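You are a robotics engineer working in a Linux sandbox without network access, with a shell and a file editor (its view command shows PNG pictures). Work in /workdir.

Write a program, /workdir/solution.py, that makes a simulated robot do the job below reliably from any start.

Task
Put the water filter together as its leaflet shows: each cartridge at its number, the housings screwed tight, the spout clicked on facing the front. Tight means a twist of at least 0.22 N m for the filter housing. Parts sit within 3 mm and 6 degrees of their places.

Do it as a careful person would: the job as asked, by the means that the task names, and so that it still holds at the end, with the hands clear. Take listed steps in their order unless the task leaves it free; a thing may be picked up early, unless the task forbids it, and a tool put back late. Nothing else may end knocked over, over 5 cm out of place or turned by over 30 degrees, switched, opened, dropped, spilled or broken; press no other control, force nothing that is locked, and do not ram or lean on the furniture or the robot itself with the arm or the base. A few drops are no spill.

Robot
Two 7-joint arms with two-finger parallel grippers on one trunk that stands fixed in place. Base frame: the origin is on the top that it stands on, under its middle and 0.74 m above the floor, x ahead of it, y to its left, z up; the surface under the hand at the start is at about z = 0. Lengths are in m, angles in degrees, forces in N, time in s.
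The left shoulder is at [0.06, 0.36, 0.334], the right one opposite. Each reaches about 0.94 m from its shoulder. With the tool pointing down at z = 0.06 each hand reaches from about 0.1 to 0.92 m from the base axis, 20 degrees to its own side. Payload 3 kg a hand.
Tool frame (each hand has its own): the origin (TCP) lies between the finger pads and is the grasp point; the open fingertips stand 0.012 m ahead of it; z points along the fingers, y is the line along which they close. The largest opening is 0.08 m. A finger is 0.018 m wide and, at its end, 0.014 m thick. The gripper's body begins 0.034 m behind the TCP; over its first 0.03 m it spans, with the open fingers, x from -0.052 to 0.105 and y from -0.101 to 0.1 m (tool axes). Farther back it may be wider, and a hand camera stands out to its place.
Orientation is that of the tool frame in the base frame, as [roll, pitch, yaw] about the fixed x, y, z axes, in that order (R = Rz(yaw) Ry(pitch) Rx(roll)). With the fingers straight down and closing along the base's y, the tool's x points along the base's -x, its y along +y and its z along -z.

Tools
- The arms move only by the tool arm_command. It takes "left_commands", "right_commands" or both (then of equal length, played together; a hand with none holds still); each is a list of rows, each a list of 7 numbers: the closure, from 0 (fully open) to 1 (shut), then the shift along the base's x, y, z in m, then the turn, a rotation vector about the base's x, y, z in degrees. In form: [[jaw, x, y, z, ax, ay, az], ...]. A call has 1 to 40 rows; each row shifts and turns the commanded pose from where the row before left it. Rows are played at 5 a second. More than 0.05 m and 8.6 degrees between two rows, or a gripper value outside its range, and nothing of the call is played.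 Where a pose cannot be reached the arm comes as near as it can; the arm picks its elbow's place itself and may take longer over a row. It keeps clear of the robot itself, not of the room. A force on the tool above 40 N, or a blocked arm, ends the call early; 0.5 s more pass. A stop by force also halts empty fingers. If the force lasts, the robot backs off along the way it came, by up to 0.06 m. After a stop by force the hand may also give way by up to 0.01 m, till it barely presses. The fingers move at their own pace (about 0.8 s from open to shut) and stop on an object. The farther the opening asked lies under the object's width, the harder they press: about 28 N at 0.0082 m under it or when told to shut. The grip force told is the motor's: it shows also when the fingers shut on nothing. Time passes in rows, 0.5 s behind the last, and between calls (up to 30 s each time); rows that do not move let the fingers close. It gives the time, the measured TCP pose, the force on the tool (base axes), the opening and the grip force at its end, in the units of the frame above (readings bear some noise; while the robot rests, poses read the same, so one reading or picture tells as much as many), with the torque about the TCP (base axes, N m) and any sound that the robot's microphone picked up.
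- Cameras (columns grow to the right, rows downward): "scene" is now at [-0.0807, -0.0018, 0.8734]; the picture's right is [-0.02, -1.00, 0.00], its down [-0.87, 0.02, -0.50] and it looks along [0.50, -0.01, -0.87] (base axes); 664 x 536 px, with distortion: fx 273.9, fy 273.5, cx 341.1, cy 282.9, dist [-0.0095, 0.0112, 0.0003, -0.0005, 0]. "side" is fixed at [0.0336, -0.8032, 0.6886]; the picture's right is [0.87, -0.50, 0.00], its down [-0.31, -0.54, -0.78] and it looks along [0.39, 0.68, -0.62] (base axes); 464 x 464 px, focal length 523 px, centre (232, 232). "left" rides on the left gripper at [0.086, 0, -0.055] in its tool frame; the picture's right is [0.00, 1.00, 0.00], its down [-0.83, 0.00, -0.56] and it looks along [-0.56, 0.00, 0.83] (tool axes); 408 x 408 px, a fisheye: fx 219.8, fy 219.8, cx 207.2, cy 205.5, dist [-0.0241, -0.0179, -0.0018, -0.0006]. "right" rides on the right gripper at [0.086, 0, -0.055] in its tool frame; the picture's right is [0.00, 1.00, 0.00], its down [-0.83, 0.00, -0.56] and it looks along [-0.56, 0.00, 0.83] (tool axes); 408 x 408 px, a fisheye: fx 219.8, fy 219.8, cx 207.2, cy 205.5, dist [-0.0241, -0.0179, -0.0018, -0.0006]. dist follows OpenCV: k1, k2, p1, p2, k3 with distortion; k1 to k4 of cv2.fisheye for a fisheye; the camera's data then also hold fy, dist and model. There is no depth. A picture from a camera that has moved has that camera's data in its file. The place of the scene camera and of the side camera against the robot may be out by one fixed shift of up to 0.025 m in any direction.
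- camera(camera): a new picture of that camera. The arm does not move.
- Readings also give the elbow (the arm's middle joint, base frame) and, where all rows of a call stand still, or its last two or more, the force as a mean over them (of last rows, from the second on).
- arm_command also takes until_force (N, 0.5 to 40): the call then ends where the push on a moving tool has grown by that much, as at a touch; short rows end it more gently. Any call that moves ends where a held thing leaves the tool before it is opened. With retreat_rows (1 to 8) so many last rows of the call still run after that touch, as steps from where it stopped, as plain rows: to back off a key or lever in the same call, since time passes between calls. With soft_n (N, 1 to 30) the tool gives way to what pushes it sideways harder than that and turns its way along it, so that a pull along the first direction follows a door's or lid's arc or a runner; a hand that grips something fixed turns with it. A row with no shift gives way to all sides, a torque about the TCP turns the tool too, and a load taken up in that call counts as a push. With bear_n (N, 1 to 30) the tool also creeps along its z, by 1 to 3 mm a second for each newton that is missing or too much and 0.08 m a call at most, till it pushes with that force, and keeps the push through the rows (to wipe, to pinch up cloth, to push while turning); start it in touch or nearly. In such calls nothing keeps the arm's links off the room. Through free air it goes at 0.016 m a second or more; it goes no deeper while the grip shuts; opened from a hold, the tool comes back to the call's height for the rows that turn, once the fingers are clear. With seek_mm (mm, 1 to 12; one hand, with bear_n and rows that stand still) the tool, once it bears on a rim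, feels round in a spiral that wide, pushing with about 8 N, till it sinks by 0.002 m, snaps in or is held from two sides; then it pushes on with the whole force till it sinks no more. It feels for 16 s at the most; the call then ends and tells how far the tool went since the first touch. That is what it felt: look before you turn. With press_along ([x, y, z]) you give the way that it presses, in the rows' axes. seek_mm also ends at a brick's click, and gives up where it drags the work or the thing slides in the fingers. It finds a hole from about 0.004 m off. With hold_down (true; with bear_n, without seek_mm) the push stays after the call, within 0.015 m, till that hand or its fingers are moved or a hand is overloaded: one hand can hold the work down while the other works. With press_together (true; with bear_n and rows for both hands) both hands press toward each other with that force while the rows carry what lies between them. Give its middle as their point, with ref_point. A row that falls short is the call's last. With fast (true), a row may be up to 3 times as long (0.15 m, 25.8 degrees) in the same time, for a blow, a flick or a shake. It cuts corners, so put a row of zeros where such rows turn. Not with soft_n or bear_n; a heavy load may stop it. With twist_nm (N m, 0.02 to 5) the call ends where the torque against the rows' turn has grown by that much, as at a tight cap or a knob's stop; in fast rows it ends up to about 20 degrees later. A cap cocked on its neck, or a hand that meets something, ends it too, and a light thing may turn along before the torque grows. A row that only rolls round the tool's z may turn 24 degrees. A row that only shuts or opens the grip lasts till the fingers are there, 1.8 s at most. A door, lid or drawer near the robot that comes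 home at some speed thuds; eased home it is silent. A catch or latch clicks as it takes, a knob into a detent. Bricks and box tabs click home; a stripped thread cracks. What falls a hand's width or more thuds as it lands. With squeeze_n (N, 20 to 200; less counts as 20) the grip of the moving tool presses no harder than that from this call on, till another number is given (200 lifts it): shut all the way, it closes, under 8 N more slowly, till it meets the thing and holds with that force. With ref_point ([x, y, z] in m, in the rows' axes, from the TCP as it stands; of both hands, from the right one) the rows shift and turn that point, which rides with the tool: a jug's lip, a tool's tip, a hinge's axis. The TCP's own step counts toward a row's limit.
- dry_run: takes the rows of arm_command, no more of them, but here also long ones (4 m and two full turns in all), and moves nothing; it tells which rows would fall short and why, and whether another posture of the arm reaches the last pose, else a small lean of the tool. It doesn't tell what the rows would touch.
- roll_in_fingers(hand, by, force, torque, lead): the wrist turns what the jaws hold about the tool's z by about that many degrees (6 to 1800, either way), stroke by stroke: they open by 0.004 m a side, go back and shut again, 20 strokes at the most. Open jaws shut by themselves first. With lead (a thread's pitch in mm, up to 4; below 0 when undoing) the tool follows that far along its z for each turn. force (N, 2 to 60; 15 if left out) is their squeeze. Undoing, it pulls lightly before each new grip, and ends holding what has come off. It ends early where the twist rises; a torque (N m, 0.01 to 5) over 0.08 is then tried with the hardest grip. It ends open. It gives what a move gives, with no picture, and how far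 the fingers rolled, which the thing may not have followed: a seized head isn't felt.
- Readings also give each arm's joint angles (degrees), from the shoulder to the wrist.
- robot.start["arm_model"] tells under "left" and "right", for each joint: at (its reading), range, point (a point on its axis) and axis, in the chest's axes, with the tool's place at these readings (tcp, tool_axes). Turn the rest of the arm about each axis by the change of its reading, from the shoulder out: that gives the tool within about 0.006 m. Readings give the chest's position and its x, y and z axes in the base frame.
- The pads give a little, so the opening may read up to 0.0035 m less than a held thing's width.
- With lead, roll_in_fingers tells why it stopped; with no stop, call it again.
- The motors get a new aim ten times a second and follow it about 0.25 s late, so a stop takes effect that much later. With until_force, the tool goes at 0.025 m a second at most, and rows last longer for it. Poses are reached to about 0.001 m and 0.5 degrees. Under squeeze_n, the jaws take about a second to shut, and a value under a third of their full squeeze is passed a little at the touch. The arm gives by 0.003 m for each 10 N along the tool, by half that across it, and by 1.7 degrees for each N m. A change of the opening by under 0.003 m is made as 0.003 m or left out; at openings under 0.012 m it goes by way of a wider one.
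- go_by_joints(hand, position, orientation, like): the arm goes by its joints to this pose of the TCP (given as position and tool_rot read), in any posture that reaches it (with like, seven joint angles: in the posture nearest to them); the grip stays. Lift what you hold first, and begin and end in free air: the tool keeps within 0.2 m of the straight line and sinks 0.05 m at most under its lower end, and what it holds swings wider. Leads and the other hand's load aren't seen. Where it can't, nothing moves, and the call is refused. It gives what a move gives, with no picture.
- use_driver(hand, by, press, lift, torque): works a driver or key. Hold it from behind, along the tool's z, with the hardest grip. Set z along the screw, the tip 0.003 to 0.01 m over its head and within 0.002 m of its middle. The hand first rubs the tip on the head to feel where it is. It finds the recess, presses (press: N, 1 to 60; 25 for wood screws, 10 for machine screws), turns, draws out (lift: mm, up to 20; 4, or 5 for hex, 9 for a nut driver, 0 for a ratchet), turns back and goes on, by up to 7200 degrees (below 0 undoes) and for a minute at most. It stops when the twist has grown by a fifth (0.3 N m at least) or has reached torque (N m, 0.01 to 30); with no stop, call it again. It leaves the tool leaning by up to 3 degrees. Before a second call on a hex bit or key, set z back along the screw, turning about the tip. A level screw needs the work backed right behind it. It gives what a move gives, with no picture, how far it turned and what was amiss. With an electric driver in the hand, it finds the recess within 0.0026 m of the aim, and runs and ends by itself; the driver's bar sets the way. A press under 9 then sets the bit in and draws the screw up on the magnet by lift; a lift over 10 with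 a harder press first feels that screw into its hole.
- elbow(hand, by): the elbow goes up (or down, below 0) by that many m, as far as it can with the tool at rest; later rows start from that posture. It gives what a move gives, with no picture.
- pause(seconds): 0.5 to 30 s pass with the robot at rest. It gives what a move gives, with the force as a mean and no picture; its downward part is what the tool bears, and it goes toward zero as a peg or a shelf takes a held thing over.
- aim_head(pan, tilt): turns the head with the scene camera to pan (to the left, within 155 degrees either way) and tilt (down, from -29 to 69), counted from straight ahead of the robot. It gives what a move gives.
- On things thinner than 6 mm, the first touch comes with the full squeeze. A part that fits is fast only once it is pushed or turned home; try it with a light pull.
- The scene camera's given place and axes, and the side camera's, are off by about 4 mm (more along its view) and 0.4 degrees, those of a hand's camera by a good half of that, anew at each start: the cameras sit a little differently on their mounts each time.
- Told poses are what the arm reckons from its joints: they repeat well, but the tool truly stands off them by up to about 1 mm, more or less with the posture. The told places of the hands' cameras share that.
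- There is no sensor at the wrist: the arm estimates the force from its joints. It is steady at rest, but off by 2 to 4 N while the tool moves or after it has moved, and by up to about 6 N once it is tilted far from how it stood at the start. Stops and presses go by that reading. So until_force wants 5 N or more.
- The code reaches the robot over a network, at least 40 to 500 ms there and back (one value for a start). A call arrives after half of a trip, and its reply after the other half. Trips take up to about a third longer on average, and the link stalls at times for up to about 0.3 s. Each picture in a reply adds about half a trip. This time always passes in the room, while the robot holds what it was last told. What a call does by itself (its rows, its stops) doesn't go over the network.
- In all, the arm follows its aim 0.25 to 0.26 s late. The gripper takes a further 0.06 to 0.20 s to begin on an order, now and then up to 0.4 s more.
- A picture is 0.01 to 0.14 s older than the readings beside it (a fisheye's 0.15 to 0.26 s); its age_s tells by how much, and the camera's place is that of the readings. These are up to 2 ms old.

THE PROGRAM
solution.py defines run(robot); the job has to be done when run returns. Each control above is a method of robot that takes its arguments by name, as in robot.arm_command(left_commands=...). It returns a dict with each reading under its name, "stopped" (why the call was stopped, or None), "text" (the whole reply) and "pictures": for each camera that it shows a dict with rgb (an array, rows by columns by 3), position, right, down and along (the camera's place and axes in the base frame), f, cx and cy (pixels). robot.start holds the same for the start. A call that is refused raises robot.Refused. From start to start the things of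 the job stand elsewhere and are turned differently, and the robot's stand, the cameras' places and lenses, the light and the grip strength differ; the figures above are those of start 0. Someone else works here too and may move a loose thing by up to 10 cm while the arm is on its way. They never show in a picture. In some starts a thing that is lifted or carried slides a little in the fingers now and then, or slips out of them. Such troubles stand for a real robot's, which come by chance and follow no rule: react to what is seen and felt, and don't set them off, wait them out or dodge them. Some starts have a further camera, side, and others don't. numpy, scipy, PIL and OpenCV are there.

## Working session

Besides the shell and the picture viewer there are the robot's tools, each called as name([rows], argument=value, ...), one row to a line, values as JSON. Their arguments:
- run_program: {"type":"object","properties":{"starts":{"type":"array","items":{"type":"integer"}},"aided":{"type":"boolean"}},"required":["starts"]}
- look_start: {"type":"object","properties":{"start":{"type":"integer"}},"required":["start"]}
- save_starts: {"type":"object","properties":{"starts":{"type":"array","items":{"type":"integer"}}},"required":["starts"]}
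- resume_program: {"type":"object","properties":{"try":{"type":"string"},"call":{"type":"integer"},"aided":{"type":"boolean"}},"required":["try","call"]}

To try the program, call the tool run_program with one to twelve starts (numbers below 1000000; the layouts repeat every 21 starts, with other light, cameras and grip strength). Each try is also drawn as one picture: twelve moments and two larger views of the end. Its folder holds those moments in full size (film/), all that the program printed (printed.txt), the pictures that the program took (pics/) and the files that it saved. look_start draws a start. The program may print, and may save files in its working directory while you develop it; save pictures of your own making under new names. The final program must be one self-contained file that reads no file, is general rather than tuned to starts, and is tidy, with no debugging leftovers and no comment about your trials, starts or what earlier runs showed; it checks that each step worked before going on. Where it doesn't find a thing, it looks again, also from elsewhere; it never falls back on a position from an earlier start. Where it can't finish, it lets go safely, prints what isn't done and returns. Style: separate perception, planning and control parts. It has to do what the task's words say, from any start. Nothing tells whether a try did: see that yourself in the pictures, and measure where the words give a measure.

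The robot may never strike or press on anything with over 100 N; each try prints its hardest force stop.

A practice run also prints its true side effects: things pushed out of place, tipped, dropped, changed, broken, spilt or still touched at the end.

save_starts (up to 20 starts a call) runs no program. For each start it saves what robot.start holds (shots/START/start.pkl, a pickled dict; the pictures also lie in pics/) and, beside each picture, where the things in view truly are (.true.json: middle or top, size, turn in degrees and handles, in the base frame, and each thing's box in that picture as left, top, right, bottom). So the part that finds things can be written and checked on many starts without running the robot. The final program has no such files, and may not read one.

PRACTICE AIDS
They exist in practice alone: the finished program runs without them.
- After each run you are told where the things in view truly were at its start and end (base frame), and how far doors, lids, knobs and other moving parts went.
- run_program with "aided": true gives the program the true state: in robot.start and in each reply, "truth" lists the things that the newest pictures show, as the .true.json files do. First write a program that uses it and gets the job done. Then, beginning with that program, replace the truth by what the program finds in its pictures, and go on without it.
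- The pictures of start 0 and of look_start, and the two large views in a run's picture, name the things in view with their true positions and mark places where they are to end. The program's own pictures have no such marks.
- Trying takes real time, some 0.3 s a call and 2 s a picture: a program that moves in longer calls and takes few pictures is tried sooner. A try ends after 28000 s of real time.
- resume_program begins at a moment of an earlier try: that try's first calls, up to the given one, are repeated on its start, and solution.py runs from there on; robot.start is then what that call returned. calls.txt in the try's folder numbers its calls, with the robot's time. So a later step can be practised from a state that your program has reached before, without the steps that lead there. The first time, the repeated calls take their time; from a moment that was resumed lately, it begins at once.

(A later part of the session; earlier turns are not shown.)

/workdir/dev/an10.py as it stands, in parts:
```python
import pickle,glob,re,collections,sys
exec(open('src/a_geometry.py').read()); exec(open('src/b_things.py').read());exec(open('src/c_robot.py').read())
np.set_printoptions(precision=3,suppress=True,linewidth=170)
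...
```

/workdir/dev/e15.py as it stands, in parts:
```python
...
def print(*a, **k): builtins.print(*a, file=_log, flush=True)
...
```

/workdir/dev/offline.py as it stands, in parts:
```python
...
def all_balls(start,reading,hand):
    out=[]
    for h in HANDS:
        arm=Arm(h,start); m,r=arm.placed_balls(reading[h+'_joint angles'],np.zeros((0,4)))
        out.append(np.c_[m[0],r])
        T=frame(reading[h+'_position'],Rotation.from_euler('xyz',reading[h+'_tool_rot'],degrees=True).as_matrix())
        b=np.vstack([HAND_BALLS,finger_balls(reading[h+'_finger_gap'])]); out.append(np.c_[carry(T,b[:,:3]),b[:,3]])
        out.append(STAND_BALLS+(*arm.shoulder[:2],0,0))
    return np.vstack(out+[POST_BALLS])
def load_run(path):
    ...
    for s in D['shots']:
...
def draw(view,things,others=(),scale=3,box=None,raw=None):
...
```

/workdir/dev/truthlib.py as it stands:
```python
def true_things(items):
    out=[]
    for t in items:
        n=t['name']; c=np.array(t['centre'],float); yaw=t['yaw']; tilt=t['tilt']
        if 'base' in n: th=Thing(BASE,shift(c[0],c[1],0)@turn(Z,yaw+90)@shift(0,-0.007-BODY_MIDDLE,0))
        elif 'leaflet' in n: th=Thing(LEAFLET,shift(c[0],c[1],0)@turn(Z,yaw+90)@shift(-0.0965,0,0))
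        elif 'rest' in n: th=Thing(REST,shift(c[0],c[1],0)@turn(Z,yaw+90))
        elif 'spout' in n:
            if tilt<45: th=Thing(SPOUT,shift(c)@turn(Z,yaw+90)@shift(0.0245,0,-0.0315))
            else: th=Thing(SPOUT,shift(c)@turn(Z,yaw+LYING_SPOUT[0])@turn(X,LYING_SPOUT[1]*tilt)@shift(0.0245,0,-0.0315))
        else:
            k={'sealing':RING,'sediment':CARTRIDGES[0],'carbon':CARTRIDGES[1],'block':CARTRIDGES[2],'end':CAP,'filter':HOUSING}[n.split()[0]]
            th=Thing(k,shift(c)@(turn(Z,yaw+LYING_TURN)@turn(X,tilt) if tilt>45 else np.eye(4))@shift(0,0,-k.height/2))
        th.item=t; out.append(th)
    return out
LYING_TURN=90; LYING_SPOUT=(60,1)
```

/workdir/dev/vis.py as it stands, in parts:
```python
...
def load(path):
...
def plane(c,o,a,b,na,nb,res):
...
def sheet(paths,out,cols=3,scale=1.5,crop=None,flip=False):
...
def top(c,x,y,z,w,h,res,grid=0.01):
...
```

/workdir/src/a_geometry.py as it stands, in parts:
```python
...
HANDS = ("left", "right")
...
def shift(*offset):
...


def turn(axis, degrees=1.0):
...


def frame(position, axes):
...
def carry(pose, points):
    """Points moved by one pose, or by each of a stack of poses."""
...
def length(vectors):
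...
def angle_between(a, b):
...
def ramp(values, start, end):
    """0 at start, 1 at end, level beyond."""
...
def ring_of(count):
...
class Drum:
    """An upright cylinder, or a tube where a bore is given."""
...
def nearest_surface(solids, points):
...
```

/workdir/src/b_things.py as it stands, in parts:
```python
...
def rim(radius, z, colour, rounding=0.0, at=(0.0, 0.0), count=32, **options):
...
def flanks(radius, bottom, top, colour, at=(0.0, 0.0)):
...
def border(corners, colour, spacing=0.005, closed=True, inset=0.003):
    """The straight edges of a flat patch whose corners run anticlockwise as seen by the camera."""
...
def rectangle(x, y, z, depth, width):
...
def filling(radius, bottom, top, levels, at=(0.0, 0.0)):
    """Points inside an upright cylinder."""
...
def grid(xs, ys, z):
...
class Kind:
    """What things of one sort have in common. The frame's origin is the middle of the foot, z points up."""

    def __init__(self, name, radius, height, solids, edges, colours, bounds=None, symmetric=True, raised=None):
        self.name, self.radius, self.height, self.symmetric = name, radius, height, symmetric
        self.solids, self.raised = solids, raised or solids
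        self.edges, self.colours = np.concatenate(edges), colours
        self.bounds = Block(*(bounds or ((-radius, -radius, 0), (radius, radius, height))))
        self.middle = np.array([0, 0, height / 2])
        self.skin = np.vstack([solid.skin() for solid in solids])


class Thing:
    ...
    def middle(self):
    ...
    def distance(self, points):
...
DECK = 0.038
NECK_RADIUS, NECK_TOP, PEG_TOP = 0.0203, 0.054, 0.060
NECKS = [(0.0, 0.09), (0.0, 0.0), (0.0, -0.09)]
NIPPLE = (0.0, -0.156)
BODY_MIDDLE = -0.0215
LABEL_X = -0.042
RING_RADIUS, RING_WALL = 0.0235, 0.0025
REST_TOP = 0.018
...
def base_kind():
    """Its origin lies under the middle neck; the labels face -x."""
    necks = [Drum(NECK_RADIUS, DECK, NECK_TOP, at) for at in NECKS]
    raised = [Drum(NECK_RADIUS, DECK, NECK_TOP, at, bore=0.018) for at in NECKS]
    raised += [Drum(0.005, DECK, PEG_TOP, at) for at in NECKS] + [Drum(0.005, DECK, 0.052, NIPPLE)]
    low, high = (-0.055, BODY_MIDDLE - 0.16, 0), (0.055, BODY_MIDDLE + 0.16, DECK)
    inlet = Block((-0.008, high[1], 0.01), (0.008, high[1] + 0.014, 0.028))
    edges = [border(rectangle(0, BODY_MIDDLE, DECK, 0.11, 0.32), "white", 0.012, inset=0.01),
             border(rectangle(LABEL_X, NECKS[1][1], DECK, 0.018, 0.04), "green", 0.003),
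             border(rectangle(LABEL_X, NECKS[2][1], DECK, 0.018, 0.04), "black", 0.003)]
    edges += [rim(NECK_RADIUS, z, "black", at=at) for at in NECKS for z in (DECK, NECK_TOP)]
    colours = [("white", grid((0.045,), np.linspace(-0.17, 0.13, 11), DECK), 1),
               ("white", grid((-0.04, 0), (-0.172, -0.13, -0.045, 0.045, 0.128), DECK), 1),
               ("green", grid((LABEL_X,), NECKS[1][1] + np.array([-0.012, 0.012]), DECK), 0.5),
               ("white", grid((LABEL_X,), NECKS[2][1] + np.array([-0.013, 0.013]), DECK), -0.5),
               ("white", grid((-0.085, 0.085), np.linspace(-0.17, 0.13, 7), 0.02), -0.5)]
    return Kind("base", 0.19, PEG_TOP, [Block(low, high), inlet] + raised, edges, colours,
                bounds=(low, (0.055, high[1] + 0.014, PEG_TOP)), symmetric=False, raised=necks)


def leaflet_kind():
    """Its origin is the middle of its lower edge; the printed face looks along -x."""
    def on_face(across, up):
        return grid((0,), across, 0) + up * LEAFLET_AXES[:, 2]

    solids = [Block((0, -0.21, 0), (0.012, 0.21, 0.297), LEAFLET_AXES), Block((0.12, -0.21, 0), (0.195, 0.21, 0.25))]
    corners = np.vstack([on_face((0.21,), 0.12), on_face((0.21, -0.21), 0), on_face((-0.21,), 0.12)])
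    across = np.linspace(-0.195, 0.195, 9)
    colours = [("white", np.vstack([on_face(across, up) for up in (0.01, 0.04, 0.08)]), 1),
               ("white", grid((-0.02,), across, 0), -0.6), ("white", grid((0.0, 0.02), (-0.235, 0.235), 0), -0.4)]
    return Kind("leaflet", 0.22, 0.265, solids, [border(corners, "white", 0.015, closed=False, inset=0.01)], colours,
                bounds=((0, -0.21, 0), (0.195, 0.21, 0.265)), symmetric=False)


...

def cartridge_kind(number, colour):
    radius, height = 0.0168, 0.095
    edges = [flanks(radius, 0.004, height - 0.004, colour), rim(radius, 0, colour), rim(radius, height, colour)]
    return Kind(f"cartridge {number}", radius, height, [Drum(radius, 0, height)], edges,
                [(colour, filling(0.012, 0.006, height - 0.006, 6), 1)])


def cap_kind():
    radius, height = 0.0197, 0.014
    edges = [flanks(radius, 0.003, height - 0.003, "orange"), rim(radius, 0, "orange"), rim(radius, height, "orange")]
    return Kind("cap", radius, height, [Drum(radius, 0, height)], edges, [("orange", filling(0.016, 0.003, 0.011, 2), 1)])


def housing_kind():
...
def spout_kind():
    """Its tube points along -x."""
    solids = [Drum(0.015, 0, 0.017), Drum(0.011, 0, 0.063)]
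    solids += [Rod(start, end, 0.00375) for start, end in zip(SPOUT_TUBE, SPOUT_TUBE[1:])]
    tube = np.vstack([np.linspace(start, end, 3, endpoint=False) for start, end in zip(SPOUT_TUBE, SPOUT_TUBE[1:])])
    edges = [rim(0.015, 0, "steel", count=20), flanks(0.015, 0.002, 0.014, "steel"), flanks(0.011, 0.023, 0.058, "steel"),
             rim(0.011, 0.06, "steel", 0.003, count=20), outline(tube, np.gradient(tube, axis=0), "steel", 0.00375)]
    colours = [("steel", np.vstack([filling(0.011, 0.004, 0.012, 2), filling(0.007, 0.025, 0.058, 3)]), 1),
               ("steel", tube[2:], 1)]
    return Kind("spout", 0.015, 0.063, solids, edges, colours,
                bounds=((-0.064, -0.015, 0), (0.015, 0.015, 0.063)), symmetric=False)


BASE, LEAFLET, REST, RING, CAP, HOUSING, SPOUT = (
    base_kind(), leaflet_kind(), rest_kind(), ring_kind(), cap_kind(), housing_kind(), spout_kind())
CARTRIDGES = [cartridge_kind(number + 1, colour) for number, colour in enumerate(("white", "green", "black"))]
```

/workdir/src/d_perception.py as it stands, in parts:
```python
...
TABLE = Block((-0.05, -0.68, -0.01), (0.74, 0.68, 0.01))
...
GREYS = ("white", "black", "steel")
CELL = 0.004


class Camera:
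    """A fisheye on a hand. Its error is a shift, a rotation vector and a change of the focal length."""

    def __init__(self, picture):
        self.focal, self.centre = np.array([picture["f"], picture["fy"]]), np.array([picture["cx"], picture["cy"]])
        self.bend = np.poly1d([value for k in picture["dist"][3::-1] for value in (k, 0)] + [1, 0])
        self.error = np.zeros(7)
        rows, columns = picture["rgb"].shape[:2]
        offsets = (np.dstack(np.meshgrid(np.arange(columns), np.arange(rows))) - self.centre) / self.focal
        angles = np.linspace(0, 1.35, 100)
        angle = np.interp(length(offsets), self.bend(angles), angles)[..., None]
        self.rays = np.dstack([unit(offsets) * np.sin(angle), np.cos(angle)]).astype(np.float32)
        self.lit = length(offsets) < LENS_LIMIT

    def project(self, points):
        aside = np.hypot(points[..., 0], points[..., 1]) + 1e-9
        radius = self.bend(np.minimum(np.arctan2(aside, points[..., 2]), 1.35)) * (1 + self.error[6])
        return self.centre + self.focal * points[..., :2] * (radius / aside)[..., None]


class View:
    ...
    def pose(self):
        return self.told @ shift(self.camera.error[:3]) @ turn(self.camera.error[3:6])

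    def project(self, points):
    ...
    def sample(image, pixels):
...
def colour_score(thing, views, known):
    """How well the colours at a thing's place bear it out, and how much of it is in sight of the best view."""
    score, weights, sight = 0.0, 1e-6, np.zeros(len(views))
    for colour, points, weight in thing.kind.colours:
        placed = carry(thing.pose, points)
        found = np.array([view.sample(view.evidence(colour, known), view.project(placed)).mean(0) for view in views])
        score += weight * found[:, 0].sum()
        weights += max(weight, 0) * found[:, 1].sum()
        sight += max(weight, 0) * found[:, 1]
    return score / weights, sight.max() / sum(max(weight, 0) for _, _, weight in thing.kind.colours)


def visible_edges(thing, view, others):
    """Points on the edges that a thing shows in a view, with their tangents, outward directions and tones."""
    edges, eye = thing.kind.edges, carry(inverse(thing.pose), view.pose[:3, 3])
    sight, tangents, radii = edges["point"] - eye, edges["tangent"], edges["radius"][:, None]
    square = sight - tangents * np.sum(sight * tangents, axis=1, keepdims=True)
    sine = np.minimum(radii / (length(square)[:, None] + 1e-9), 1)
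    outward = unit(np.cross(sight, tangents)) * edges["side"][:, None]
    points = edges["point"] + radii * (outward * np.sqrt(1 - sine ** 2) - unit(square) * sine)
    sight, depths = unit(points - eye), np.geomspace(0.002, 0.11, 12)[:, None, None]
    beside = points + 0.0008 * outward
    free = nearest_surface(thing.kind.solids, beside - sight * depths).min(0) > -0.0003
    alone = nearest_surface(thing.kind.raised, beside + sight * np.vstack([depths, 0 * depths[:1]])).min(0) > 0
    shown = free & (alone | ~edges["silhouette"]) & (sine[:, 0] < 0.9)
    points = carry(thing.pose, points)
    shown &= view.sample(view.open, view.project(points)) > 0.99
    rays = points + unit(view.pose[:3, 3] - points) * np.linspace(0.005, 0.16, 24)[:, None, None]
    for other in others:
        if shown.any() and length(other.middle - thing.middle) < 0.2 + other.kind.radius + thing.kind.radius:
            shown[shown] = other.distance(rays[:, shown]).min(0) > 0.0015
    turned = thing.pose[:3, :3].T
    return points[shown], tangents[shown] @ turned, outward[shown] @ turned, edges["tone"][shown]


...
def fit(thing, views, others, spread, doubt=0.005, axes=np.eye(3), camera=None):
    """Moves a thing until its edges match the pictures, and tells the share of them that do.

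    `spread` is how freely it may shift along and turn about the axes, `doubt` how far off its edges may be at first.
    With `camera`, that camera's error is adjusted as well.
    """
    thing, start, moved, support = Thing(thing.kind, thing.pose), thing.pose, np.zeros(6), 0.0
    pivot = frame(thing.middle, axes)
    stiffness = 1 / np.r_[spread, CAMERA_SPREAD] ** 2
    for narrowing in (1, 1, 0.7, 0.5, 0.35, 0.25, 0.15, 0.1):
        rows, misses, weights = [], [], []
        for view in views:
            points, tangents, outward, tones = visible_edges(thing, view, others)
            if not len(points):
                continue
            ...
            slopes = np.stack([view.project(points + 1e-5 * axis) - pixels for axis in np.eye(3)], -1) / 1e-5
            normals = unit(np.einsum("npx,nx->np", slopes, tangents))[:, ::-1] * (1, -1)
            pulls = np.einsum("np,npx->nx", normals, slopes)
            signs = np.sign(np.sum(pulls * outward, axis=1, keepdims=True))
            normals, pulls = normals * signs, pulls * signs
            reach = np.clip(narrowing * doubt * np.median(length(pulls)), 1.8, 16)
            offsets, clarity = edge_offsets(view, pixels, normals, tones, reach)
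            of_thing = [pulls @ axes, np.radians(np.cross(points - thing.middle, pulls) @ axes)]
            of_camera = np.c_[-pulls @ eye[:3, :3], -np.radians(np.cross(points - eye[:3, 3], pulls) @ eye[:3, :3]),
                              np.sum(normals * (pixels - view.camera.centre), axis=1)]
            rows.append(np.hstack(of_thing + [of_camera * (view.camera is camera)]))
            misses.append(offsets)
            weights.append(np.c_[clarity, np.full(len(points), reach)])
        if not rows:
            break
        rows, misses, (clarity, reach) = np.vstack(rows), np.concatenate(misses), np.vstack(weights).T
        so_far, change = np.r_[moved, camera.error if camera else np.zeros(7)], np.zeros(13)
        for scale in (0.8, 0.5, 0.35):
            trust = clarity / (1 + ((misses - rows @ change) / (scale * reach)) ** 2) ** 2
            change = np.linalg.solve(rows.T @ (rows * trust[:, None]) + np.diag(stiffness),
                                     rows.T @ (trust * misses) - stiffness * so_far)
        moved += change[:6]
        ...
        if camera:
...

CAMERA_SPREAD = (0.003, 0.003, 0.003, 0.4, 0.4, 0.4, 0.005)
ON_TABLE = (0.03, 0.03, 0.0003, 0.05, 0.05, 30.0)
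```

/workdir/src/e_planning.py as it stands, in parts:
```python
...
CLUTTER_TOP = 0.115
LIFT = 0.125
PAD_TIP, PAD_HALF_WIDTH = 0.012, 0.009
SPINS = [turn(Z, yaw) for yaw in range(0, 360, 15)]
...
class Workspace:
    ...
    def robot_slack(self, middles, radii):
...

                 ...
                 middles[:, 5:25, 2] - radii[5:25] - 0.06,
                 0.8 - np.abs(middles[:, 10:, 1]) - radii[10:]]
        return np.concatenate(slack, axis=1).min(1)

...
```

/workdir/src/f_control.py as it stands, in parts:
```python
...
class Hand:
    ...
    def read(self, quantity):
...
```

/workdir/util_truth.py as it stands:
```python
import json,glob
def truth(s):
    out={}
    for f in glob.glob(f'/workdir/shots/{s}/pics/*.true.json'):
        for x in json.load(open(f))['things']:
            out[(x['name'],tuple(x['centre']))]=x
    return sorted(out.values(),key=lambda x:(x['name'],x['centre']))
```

View /workdir/v/a.png

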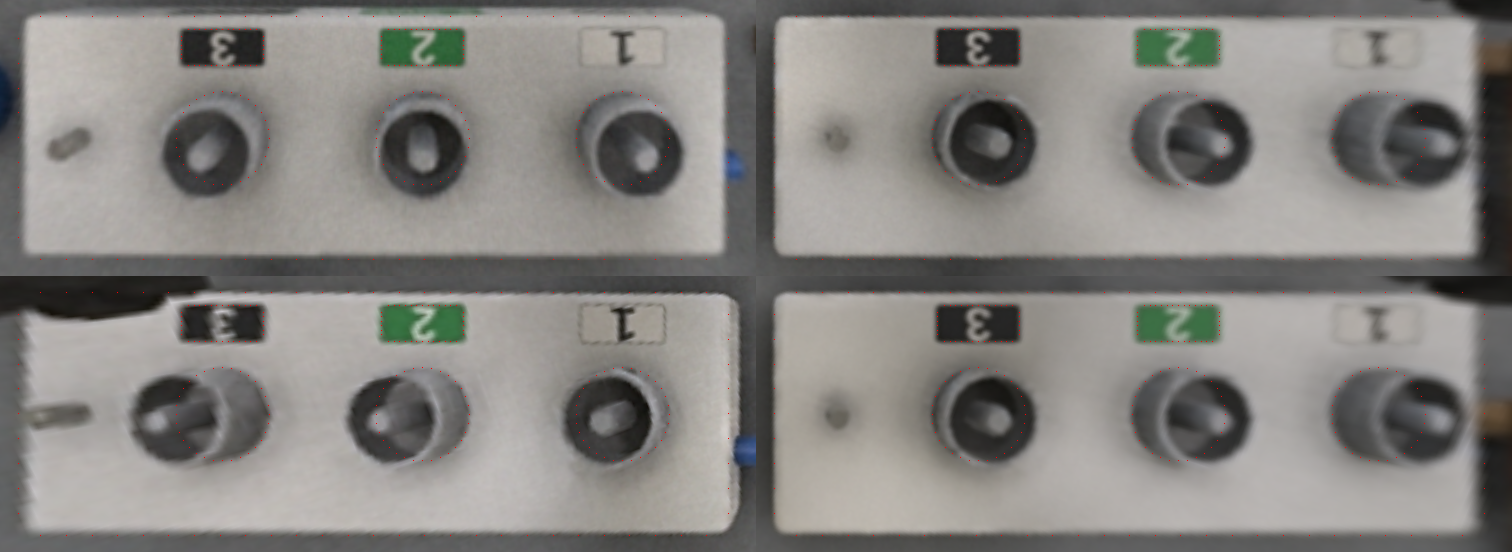

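```bash
cd /workdir && python - <<'E'
s=open('src/b_things.py').read()
s=s.replace("BODY_MIDDLE = -0.0215\nLABEL_X = -0.042","BODY_MIDDLE = -0.022\nLABEL_X = -0.0408")
s=s.replace('''    edges = [border(rectangle(0, BODY_MIDDLE, DECK, 0.11, 0.32), "white", 0.012, inset=0.01),
             border(rectangle(LABEL_X, NECKS[1][1], DECK, 0.018, 0.04), "green", 0.003),
             border(rectangle(LABEL_X, NECKS[2][1], DECK, 0.018, 0.04), "black", 0.003)]
    edges += [rim(NECK_RADIUS, z, "black", at=at) for at in NECKS for z in (DECK, NECK_TOP)]
''','''    edges = [border(rectangle(0, BODY_MIDDLE, DECK - 0.003, 0.1096, 0.3196), "white", 0.012, inset=0.01),
             border(rectangle(LABEL_X, NECKS[1][1], DECK, 0.0162, 0.0366), "green", 0.003),
             border(rectangle(LABEL_X, NECKS[2][1], DECK, 0.0162, 0.0366), "black", 0.003)]
    edges += [rim(0.0175, NECK_TOP, "black", at=at, sides=(1,), silhouette=False) for at in NECKS]
''').replace('''    necks = [Drum(NECK_RADIUS, DECK, NECK_TOP, at) for at in NECKS]
''','').replace("bore=0.018) for","bore=0.0175) for").replace(", symmetric=False, raised=necks)",", symmetric=False)")
s=s.replace("symmetric=True, raised=None):","symmetric=True):").replace('''        self.solids, self.raised = solids, raised or solids
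        self.edges, self.colours = np.concatenate(edges), colours''','''        self.solids, self.edges, self.colours = solids, np.concatenate(edges), colours''')
open('src/b_things.py','w').write(s)
s=open('src/d_perception.py').read()
s=s.replace("Its error is a shift, a rotation vector and a change of the focal length.","Its error against the told place is a shift and a rotation vector.")
s=s.replace("np.zeros(7)","np.zeros(6)").replace(" * (1 + self.error[6])","").replace("self.camera.error[3:6]","self.camera.error[3:]").replace("np.zeros(13)","np.zeros(12)")
s=s.replace('''-np.radians(np.cross(points - eye[:3, 3], pulls) @ eye[:3, :3]),
                              np.sum(normals * (pixels - view.camera.centre), axis=1)]''','''-np.radians(np.cross(points - eye[:3, 3], pulls) @ eye[:3, :3])]''')
s=s.replace("thing.kind.raised","thing.kind.solids")
s=s.replace('''    free = nearest_surface(thing.kind.solids, beside - sight * depths).min(0) > -0.0003
''','''    free = nearest_surface(thing.kind.solids, beside - sight * depths[3:]).min(0) > -0.0003
''')
i=s.index("CAMERA_SPREAD = ")
s=s[:i]+'''class Sweep:
    """Searches a part of the table for things, by the colours that the views show at their would-be places."""

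    def __init__(self, views, middle=None, radius=None):
        low, high = TABLE.middle - TABLE.half, TABLE.middle + TABLE.half
        if middle is not None:
            low, high = np.maximum(low, middle - radius - 0.07), np.minimum(high, middle + radius + 0.07)
        self.views, self.pixels = views, {}
        self.spots = np.stack(np.meshgrid(*(np.arange(low[i], high[i], CELL) for i in (0, 1)), [0.0], indexing="ij"), -1)[:, :, 0]
        self.wanted = np.ones(self.spots.shape[:2], bool) if middle is None else length((self.spots - middle)[..., :2]) < radius

    def layer(self, level, evidence):
        """The evidence of all views together on one level plane."""
        if level not in self.pixels:
            self.pixels[level] = [view.project(self.spots + level * CELL * Z).astype(np.float32) for view in self.views]
        return sum(view.sample(image, pixels) for view, image, pixels in zip(self.views, evidence, self.pixels[level]))

    def scores(self, kind, stances, known):
        """For each stance and spot, how well the colours agree with a thing of that kind there."""
        evidence = {colour: [view.evidence(colour, known) for view in self.views] for colour, _, _ in kind.colours}
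        layers, maps, (rows, columns), margin = {}, [], self.wanted.shape, 65
        for stance in stances:
            found, seen = np.zeros((2, rows, columns), np.float32)
            for colour, points, weight in kind.colours:
                for i, j, level in np.round(carry(stance, points) / CELL).astype(int) + (margin, margin, 0):
                    if (colour, level) not in layers:
                        layers[colour, level] = np.pad(np.moveaxis(self.layer(level, evidence[colour]), -1, 0),
                                                       ((0, 0), (margin, margin), (margin, margin)))
                    window = layers[colour, level][:, i:i + rows, j:j + columns] / len(points)
                    found += weight * window[0]
                    seen += max(weight, 0) * window[1]
            maps.append(found / np.maximum(seen, 0.7 * kind.weight))
        return np.array(maps)

    def guesses(self, kind, stances, known, count):
        """The likeliest poses of a thing of that kind, no two of them alike."""
        scores = self.scores(kind, stances, known) * self.wanted
        for index in np.argsort(-scores.max(0), axis=None)[:400]:
            i, j = np.unravel_index(index, self.wanted.shape)
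            best = np.argmax(scores[:, i, j])
            if scores[best, i, j] > 0.15:
                guess = Thing(kind, shift(self.spots[i, j]) @ stances[best])
                scores[:, max(i - 3, 0):i + 4, max(j - 3, 0):j + 4] = 0
                if is_possible(guess, known):
                    yield guess
                    count -= 1
            if not count:
                return

    def find(self, kind, known):
        """The thing of that kind that the views bear out best, or None."""
        found = []
        for stances in stances_of(kind):
            for guess in self.guesses(kind, stances, known, 4 if kind is SPOUT else 2):
                for start in [guess] + reversed_twins(guess):
                    thing, support = fit(start, self.views, known, ON_TABLE, 0.008)
                    found.append((merit(thing, support, self.views, known), thing))
        best = max(found, key=lambda pair: pair[0], default=(0.0, None))
        return best[1] if best[0] > LEAST_MERIT else None


def stances_of(kind):
    """Groups of poses, with the middle over the origin, in which a thing may rest."""
    def spun(pose, yaws):
        return [turn(Z, yaw) @ pose for yaw in yaws]

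    if kind is RING:
        return [[shift(0, 0, floor)] for floor in (REST_TOP, 0, DECK)]
    if kind is CAP:
        return [[np.eye(4)], [shift(0, 0, DECK)]]
    if kind in (BASE, LEAFLET):
        return [spun(np.eye(4), range(-30, 31, 3))]
    if kind is REST:
        return [spun(np.eye(4), range(-90, 90, 4))]
    if kind is SPOUT:
        return [spun(pose, range(0, 360, 12)) for pose in [np.eye(4)] + LYING_SPOUTS]
    return [[np.eye(4)], spun(shift(0, 0, kind.radius) @ turn(Y, 90) @ shift(-kind.middle), range(0, 360, 12))]


def reversed_twins(thing):
    """A lying housing looks much the same from either end."""
    if thing.kind is HOUSING and thing.lean > 45:
        return [Thing(HOUSING, shift(thing.middle) @ turn(Z, 180) @ shift(-thing.middle) @ thing.pose)]
    return []


def is_possible(thing, known):
    """Whether a thing would be clear of the known ones, with something to rest on."""
    points = carry(thing.pose, thing.kind.colours[0][1])
    if thing.kind is not LEAFLET and any(other.distance(points).min() < -0.003 for other in known):
        return False
    floor = carry(thing.pose, thing.kind.skin)[:, 2].min()
    return floor < 0.01 or any(other.distance(thing.middle[None] * (1, 1, 0) + floor * Z)[0] < 0.008
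                               for other in known if other.kind in (BASE, REST))


def merit(thing, support, views, known):
    score, sight = colour_score(thing, views, known)
    return max(score, 0) * support * ramp(sight, 0.15, 0.5)


'''
s=s.replace("CELL = 0.004\n",'''CELL = 0.004
LEAST_MERIT = 0.15
CAMERA_SPREAD = (0.003, 0.003, 0.004, 0.4, 0.4, 0.4)
ON_TABLE = (0.03, 0.03, 0.0003, 0.05, 0.05, 30.0)
''')
s=s.replace("sight.max() / sum(max(weight, 0) for _, _, weight in thing.kind.colours)","sight.max() / thing.kind.weight")
open('src/d_perception.py','w').write(s)
s=open('src/b_things.py').read()
s=s.replace('''        self.skin = np''','''        self.weight = sum(max(weight, 0) for _, _, weight in colours)
        self.skin = np''')
s=s.replace('''CARTRIDGES = [''','''LYING_SPOUTS = [shift(0, 0, 0.0128) @ turn(X, side * 94) @ shift(-SPOUT.middle) for side in (1, -1)]
CARTRIDGES = [''')
open('src/b_things.py','w').write(s)
E
sed -i 's/shift(0,-0.007-BODY_MIDDLE,0)/shift(0,0.0152,0)/' dev/truthlib.py
cat > dev/p1.py <<'E'
exec(open('/workdir/dev/offline.py').read())
ims=[]
for r in sys.argv[1:]:
    S,things,cams=load_run(r); V=[s['view'] for s in S if s['tag']=='survey']
    sw=Sweep(V); known=[]; t0=time.time(); line=[]
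    for kind in [BASE,LEAFLET,REST]+[HOUSING]*4+[CAP]*4+[RING]*4+CARTRIDGES[1:]+CARTRIDGES[:1]+[SPOUT]:
        t1=time.time(); t=sw.find(kind,known)
        if t is None: line.append(kind.name+' none'); continue
        tr=min((x for x in things if x.kind is kind),key=lambda x:length(x.middle-t.middle))
        sup=fit(t,V,known,ON_TABLE,0.001)[1]
        line.append('%s %.1f %s c%.2f e%.2f'%(kind.name,length(tr.middle-t.middle)*1e3,'' if abs(t.lean-tr.lean)<20 else 'LEAN',colour_score(t,V,known)[0],sup))
        known.append(t)
        if kind is BASE:
            for h in HANDS: known[0],_=fit(known[0],[s['view'] for s in S if s['hand']==h and s['tag'] in('base','survey')],[],ON_TABLE,0.008,camera=cams[h])
            sw=Sweep(V)
    print(r,round(time.time()-t0,1),' | '.join(line))
    ims+=[draw(v,known,known,2)[:560] for v in V[2:]]
vis.sheet(ims[:4],'v/a.png',cols=2,scale=1)
E
OPENBLAS_NUM_THREADS=1 timeout 550 python dev/p1.py runs/020_start2{2,3,4,7}
```

```text
runs/020_start22 8.1 base 2.0  c0.89 e0.61 | leaflet 1.1  c0.57 e0.91 | rest 0.2  c0.69 e0.41 | housing 0.4  c0.87 e0.73 | housing 0.9  c0.84 e0.74 | housing 0.8  c0.71 e0.71 | housing none | cap 0.9  c0.92 e0.74 | cap 0.7  c0.83 e0.74 | cap 1.2  c0.84 e0.71 | cap none | ring 0.5  c0.94 e0.76 | ring 1.0  c0.94 e0.74 | ring 0.5  c0.88 e0.72 | ring none | cartridge 2 0.8  c0.94 e0.56 | cartridge 3 0.8  c0.86 e0.86 | cartridge 1 1163.1 LEAN c0.87 e0.33 | spout 49.2  c0.86 e0.50
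runs/020_start23 8.4 base 2.3  c0.99 e0.91 | leaflet 1.0  c0.62 e0.94 | rest 1.7  c0.81 e0.45 | housing 0.6  c0.85 e0.85 | housing 0.4  c0.86 e0.74 | housing 0.3  c0.87 e0.73 | housing none | cap 0.3  c0.79 e0.69 | cap 1.1  c0.67 e0.75 | cap 1.0  c0.75 e0.63 | cap none | ring 0.6  c0.98 e0.86 | ring 0.8  c0.98 e0.86 | ring 1.0  c0.96 e0.82 | ring none | cartridge 2 0.8  c0.96 e0.72 | cartridge 3 1.3  c0.87 e0.90 | cartridge 1 1113.4 LEAN c0.84 e0.44 | spout 48.5  c0.94 e0.61
runs/020_start24 7.8 base 1.2  c0.96 e0.74 | leaflet 0.5  c0.52 e0.85 | rest 0.8  c0.79 e0.44 | housing 1.9  c0.87 e0.74 | housing 0.9  c0.91 e0.69 | housing 0.8  c0.85 e0.65 | housing none | cap 6.6  c0.83 e0.51 | cap 2.7  c0.78 e0.73 | cap 1.4  c0.76 e0.57 | cap none | ring 0.9  c0.97 e0.76 | ring 1.0  c0.95 e0.75 | ring 1.1  c0.93 e0.72 | ring none | cartridge 2 1.5  c0.94 e0.56 | cartridge 3 1.9  c0.89 e0.85 | cartridge 1 1096.2 LEAN c0.88 e0.45 | spout 1.7  c0.76 e0.53
runs/020_start27 8.0 base 4.6  c0.97 e0.73 | leaflet 2.6  c0.65 e0.87 | rest 2.2  c0.80 e0.45 | housing 0.7  c0.87 e0.74 | housing 0.5  c0.81 e0.71 | housing 0.7  c0.83 e0.64 | housing none | cap 1.5  c0.91 e0.79 | cap 1.1  c0.80 e0.85 | cap 1.3  c0.73 e0.73 | cap none | ring 2.2  c0.96 e0.82 | ring 1.9  c0.93 e0.82 | ring 1.9  c0.95 e0.80 | ring none | cartridge 2 1.7  c0.96 e0.67 | cartridge 3 2.2  c0.85 e0.86 | cartridge 1 1102.3 LEAN c0.86 e0.33 | spout 45.6  c0.88 e0.53
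```

View /workdir/v/a.png

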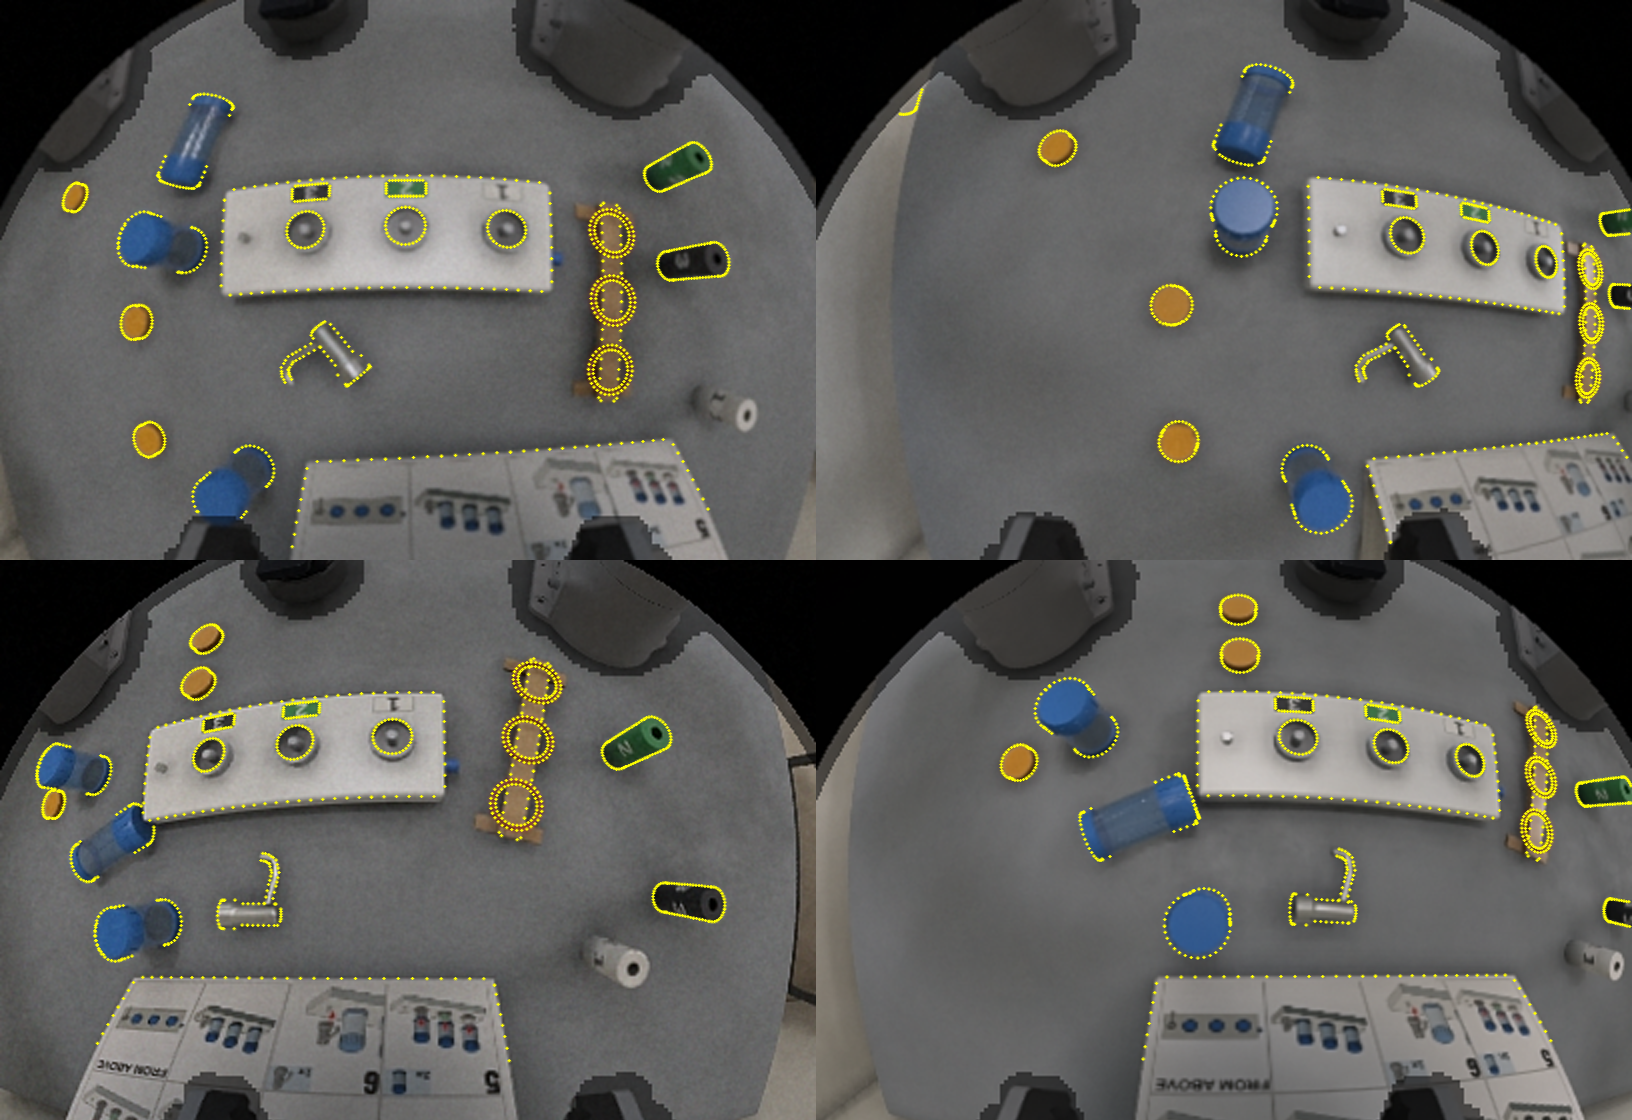

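```bash
cd /workdir && cat > /tmp/t.py <<'E'
exec(open('/workdir/dev/offline.py').read())
ims=[]
for s in (0,1,2,5,9,14):
    st=pickle.load(open(f'shots/{s}/start.pkl','rb')); ims.append(vis.top(st['pictures']['scene'],0.35,0,0,2.0,1.3,0.004,0.1))
vis.sheet(ims,'v/a.png',cols=3,scale=1)
E
OPENBLAS_NUM_THREADS=1 timeout 550 python /tmp/t.py
```

```text
(no output)
```

View /workdir/v/a.png

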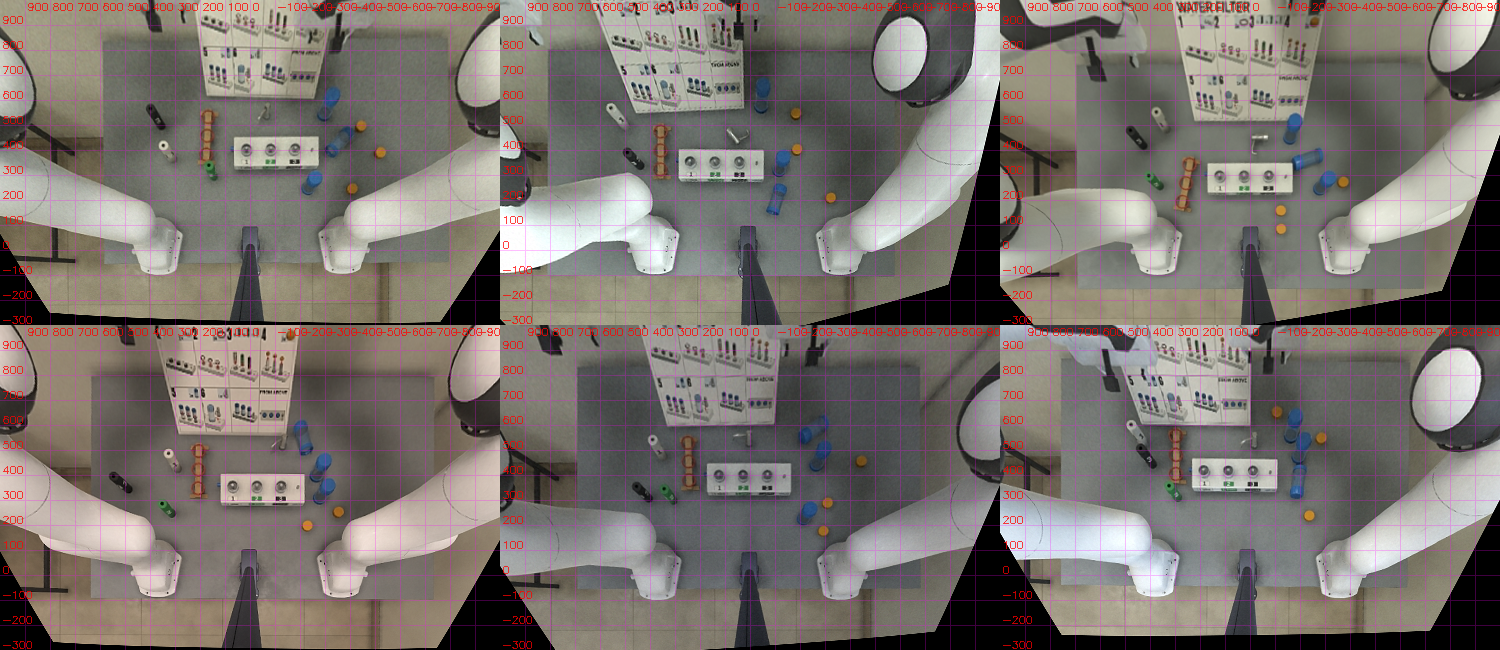

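```bash
cd /workdir && python - <<'E'
s=open('src/b_things.py').read()
a=s.index("def cartridge_kind"); b=s.index("def cap_kind")
s=s[:a]+'''def cartridge_kind(number, colour):
    radius, height = 0.0168, 0.095
    side = "steel" if colour == "white" else colour
    edges = [flanks(radius, 0.004, height - 0.004, side), rim(radius, 0, side), rim(radius, height, colour),
             rim(0.0065, height, "black", count=14, sides=(1,), silhouette=False)]
    around = np.vstack([ring_of(8) * 0.036 + z * Z for z in (0.01, height - 0.01)])
    colours = [(colour, filling(0.012, 0.006, height - 0.006, 6), 1), (colour, around, -0.8)]
    if colour == "white":
        colours.append((colour, ring_of(8) * 0.012 + height * Z, 1))
    return Kind(f"cartridge {number}", radius, height, [Drum(radius, 0, height)], edges, colours)


'''+s[b:]
s=s.replace('''               ("steel", tube[2:], 1)]''','''               ("steel", tube[2:], 1), ("steel", grid((0.035, -0.085), (-0.02, 0.02), 0.01), -0.5)]''')
open('src/b_things.py','w').write(s)
s=open('src/e_planning.py').read()
s=s.replace("0.8 - np.abs(middles[:, 10:, 1]) - radii[10:]]","WALLS - np.abs(middles[:, 10:, :2]).max(-1) - radii[10:]]").replace("LIFT = 0.125\n","WALLS = 0.78\nLIFT = 0.15\n")
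open('src/e_planning.py','w').write(s)
s=open('dev/truthlib.py').read()
s=s.replace("LYING_SPOUT=(60,1)","LYING_SPOUT=(60,1)")
open('dev/truthlib.py','w').write(s)
E
cat > dev/p2.py <<'E'
exec(open('/workdir/dev/offline.py').read())
ims=[]
for r in sys.argv[1:]:
    S,things,cams=load_run(r); V=[s['view'] for s in S if s['tag']=='survey']
    sw=Sweep(V); known=[]; line=[]
    for kind in [BASE,LEAFLET,REST]+[HOUSING]*3+[CAP]*3+[RING]*3+CARTRIDGES[1:]+CARTRIDGES[:1]+[SPOUT]:
        t=sw.find(kind,known); known.append(t)
        if kind is BASE:
            for h in HANDS: known[0],_=fit(known[0],[s['view'] for s in S if s['hand']==h and s['tag'] in('base','survey')],[],ON_TABLE,0.008,camera=cams[h])
            sw=Sweep(V)
    LEAST_MERIT=0.0
    def mer(t,V,k): return 0 if t is None else merit(t,fit(t,V,k,ON_TABLE,0.001)[1],V,k)
    print(r,'true/false',[(t.kind.name,round(mer(t,V,[o for o in known if o is not t]),2),round(mer(sw.find(t.kind,known),V,known),2)) for t in known[-4:]])
    for s in S:
        if s['tag'][:4] not in('hove','near'): continue
        T=frame(s['reading'][s['hand']+'_position'],Rotation.from_euler('xyz',s['reading'][s['hand']+'_tool_rot'],degrees=True).as_matrix())
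        ax=lambda t:length(np.cross(t.middle-T[:3,3],T[:3,2]))
        k=min((t for t in known if t.kind.name==s['tag'].split(' ',1)[1]),key=ax); oth=[t for t in known if t is not k]
        tr=min((x for x in things if x.kind is k.kind),key=lambda x:length(x.middle-k.middle))
        t0=time.time(); t=Sweep([s['view']],k.middle,0.12).find(k.kind,oth); dt=time.time()-t0
        if t is None: print('  ',s['tag'],'none'); continue
        print('  ',s['tag'].ljust(18),'vs truth',((t.middle-tr.middle)*1e3).round(1),'vs survey',((t.middle-k.middle)*1e3).round(1),'ang %.1f'%angle_between(t.pose[:3,0 if t.lean<45 else 2],k.pose[:3,0 if t.lean<45 else 2]),'merit %.2f c %.2f'%(mer(t,[s['view']],oth),colour_score(t,[s['view']],oth)[0]),'%.1fs'%dt)
        if s['tag'][:4]=='near': ims.append(cv2.resize(draw(s['view'],[t],oth,3,(t.middle,100)),(380,380),interpolation=cv2.INTER_AREA))
    LEAST_MERIT=0.15
vis.sheet(ims[:16],'v/a.png',cols=4,scale=1)
E
OPENBLAS_NUM_THREADS=1 timeout 550 python dev/p2.py runs/020_start2{2,7} | sed 's/np.float64//g'
```

```text
runs/020_start22 true/false [('cartridge 2', (0.47), 0), ('cartridge 3', (0.64), (0.01)), ('cartridge 1', (0.5), (0.17)), ('spout', (0.42), (0.23))]
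   hover ring         vs truth [ 0.4  0.4 -0.5] vs survey [0.4 0.6 0.1] ang 0.0 merit 0.89 c 1.00 0.1s
   near ring          vs truth [ 0.8 -0.  -0.3] vs survey [0.8 0.2 0.2] ang 0.0 merit 0.74 c 1.00 0.1s
   hover cartridge 1  vs truth [-0.7  1.1 -0.5] vs survey [ 0.2  0.5 -0. ] ang 0.0 merit 0.83 c 0.93 0.1s
   near cartridge 1   vs truth [-0.8  1.1 -0.5] vs survey [0.1 0.6 0. ] ang 0.0 merit 0.50 c 0.81 0.1s
   hover cartridge 2  vs truth [-1.2  0.7 -0.5] vs survey [-1.4  0.2  0.1] ang 0.0 merit 0.53 c 0.83 0.1s
   near cartridge 2   vs truth [ 0.   1.1 -0.6] vs survey [-0.2  0.6 -0.1] ang 0.0 merit 0.65 c 0.89 0.2s
   hover cartridge 3  vs truth [-0.1  0.5 -0.5] vs survey [ 0.1 -0.1  0. ] ang 0.0 merit 0.58 c 0.68 0.2s
   near cartridge 3   vs truth [-0.4  0.8 -0.6] vs survey [-0.2  0.1 -0.1] ang 0.0 merit 0.65 c 0.77 0.1s
   hover cap          vs truth [ 0.1  0.5 -0. ] vs survey [ 0.5 -0.1  0. ] ang 0.0 merit 0.70 c 1.00 0.1s
   near cap           vs truth [-1. -0. -0.] vs survey [-0.6 -0.6 -0. ] ang 0.0 merit 0.53 c 0.88 0.1s
   hover housing      vs truth [-0.   0.2 -0. ] vs survey [-0.4  0.3 -0.1] ang 0.4 merit 0.66 c 0.86 0.2s
   near housing       vs truth [0.4 1.2 0.1] vs survey [0.  1.3 0. ] ang 0.9 merit 0.69 c 0.83 0.2s
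   hover spout        vs truth [-38.2  28.7   2.8] vs survey [ 1.3 -0.5  0.1] ang 0.3 merit 0.40 c 0.78 0.4s
   near spout         vs truth [-38.2  29.5   2.7] vs survey [1.2 0.3 0.1] ang 1.6 merit 0.34 c 0.61 0.4s
runs/020_start27 true/false [('cartridge 2', (0.58), 0), ('cartridge 3', (0.67), (0.09)), ('cartridge 1', (0.21), (0.46)), ('spout', (0.47), (0.22))]
   hover ring         vs truth [-1.   1.3 -0.4] vs survey [0.6 0.3 0. ] ang 0.0 merit 0.90 c 1.00 0.1s
   near ring          vs truth [-0.2  0.5 -0.3] vs survey [ 1.4 -0.5  0.2] ang 0.0 merit 0.73 c 1.00 0.1s
   hover cartridge 1 none
   near cartridge 1 none
   hover cartridge 2  vs truth [-2.2  1.6 -0.5] vs survey [-0.8  0.8  0.1] ang 0.0 merit 0.53 c 0.77 0.2s
   near cartridge 2   vs truth [-31.2  -2.5 -31.2] vs survey [-29.9  -3.2 -30.6] ang 90.0 merit 0.27 c 0.75 0.1s
   hover cartridge 3  vs truth [ 1.6  2.4 -0.6] vs survey [ 2.9  0.7 -0. ] ang 0.0 merit 0.65 c 0.80 0.2s
   near cartridge 3   vs truth [ 0.1  0.7 -0.6] vs survey [ 1.4 -1.  -0.1] ang 0.0 merit 0.65 c 0.80 0.1s
   hover cap          vs truth [ 0.3 -0.7 -0. ] vs survey [ 1.5  0.3 -0. ] ang 0.0 merit 0.65 c 1.00 0.1s
   near cap           vs truth [-0.6 -0.3 -0. ] vs survey [ 0.6  0.6 -0. ] ang 0.0 merit 0.58 c 1.00 0.1s
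   hover housing      vs truth [ 0.4  0.3 -0.1] vs survey [-0.   0.8  0. ] ang 0.2 merit 0.58 c 0.79 0.2s
   near housing       vs truth [ 0.   0.3 -0.1] vs survey [-0.5  0.8  0. ] ang 0.2 merit 0.42 c 0.61 0.2s
   hover spout        vs truth [43.5 17.6  2.8] vs survey [ 1.9 -1.   0.1] ang 2.4 merit 0.32 c 0.81 0.5s
   near spout         vs truth [42.7 20.3  2.8] vs survey [1.1 1.6 0.1] ang 2.6 merit 0.18 c 0.44 0.5s
```

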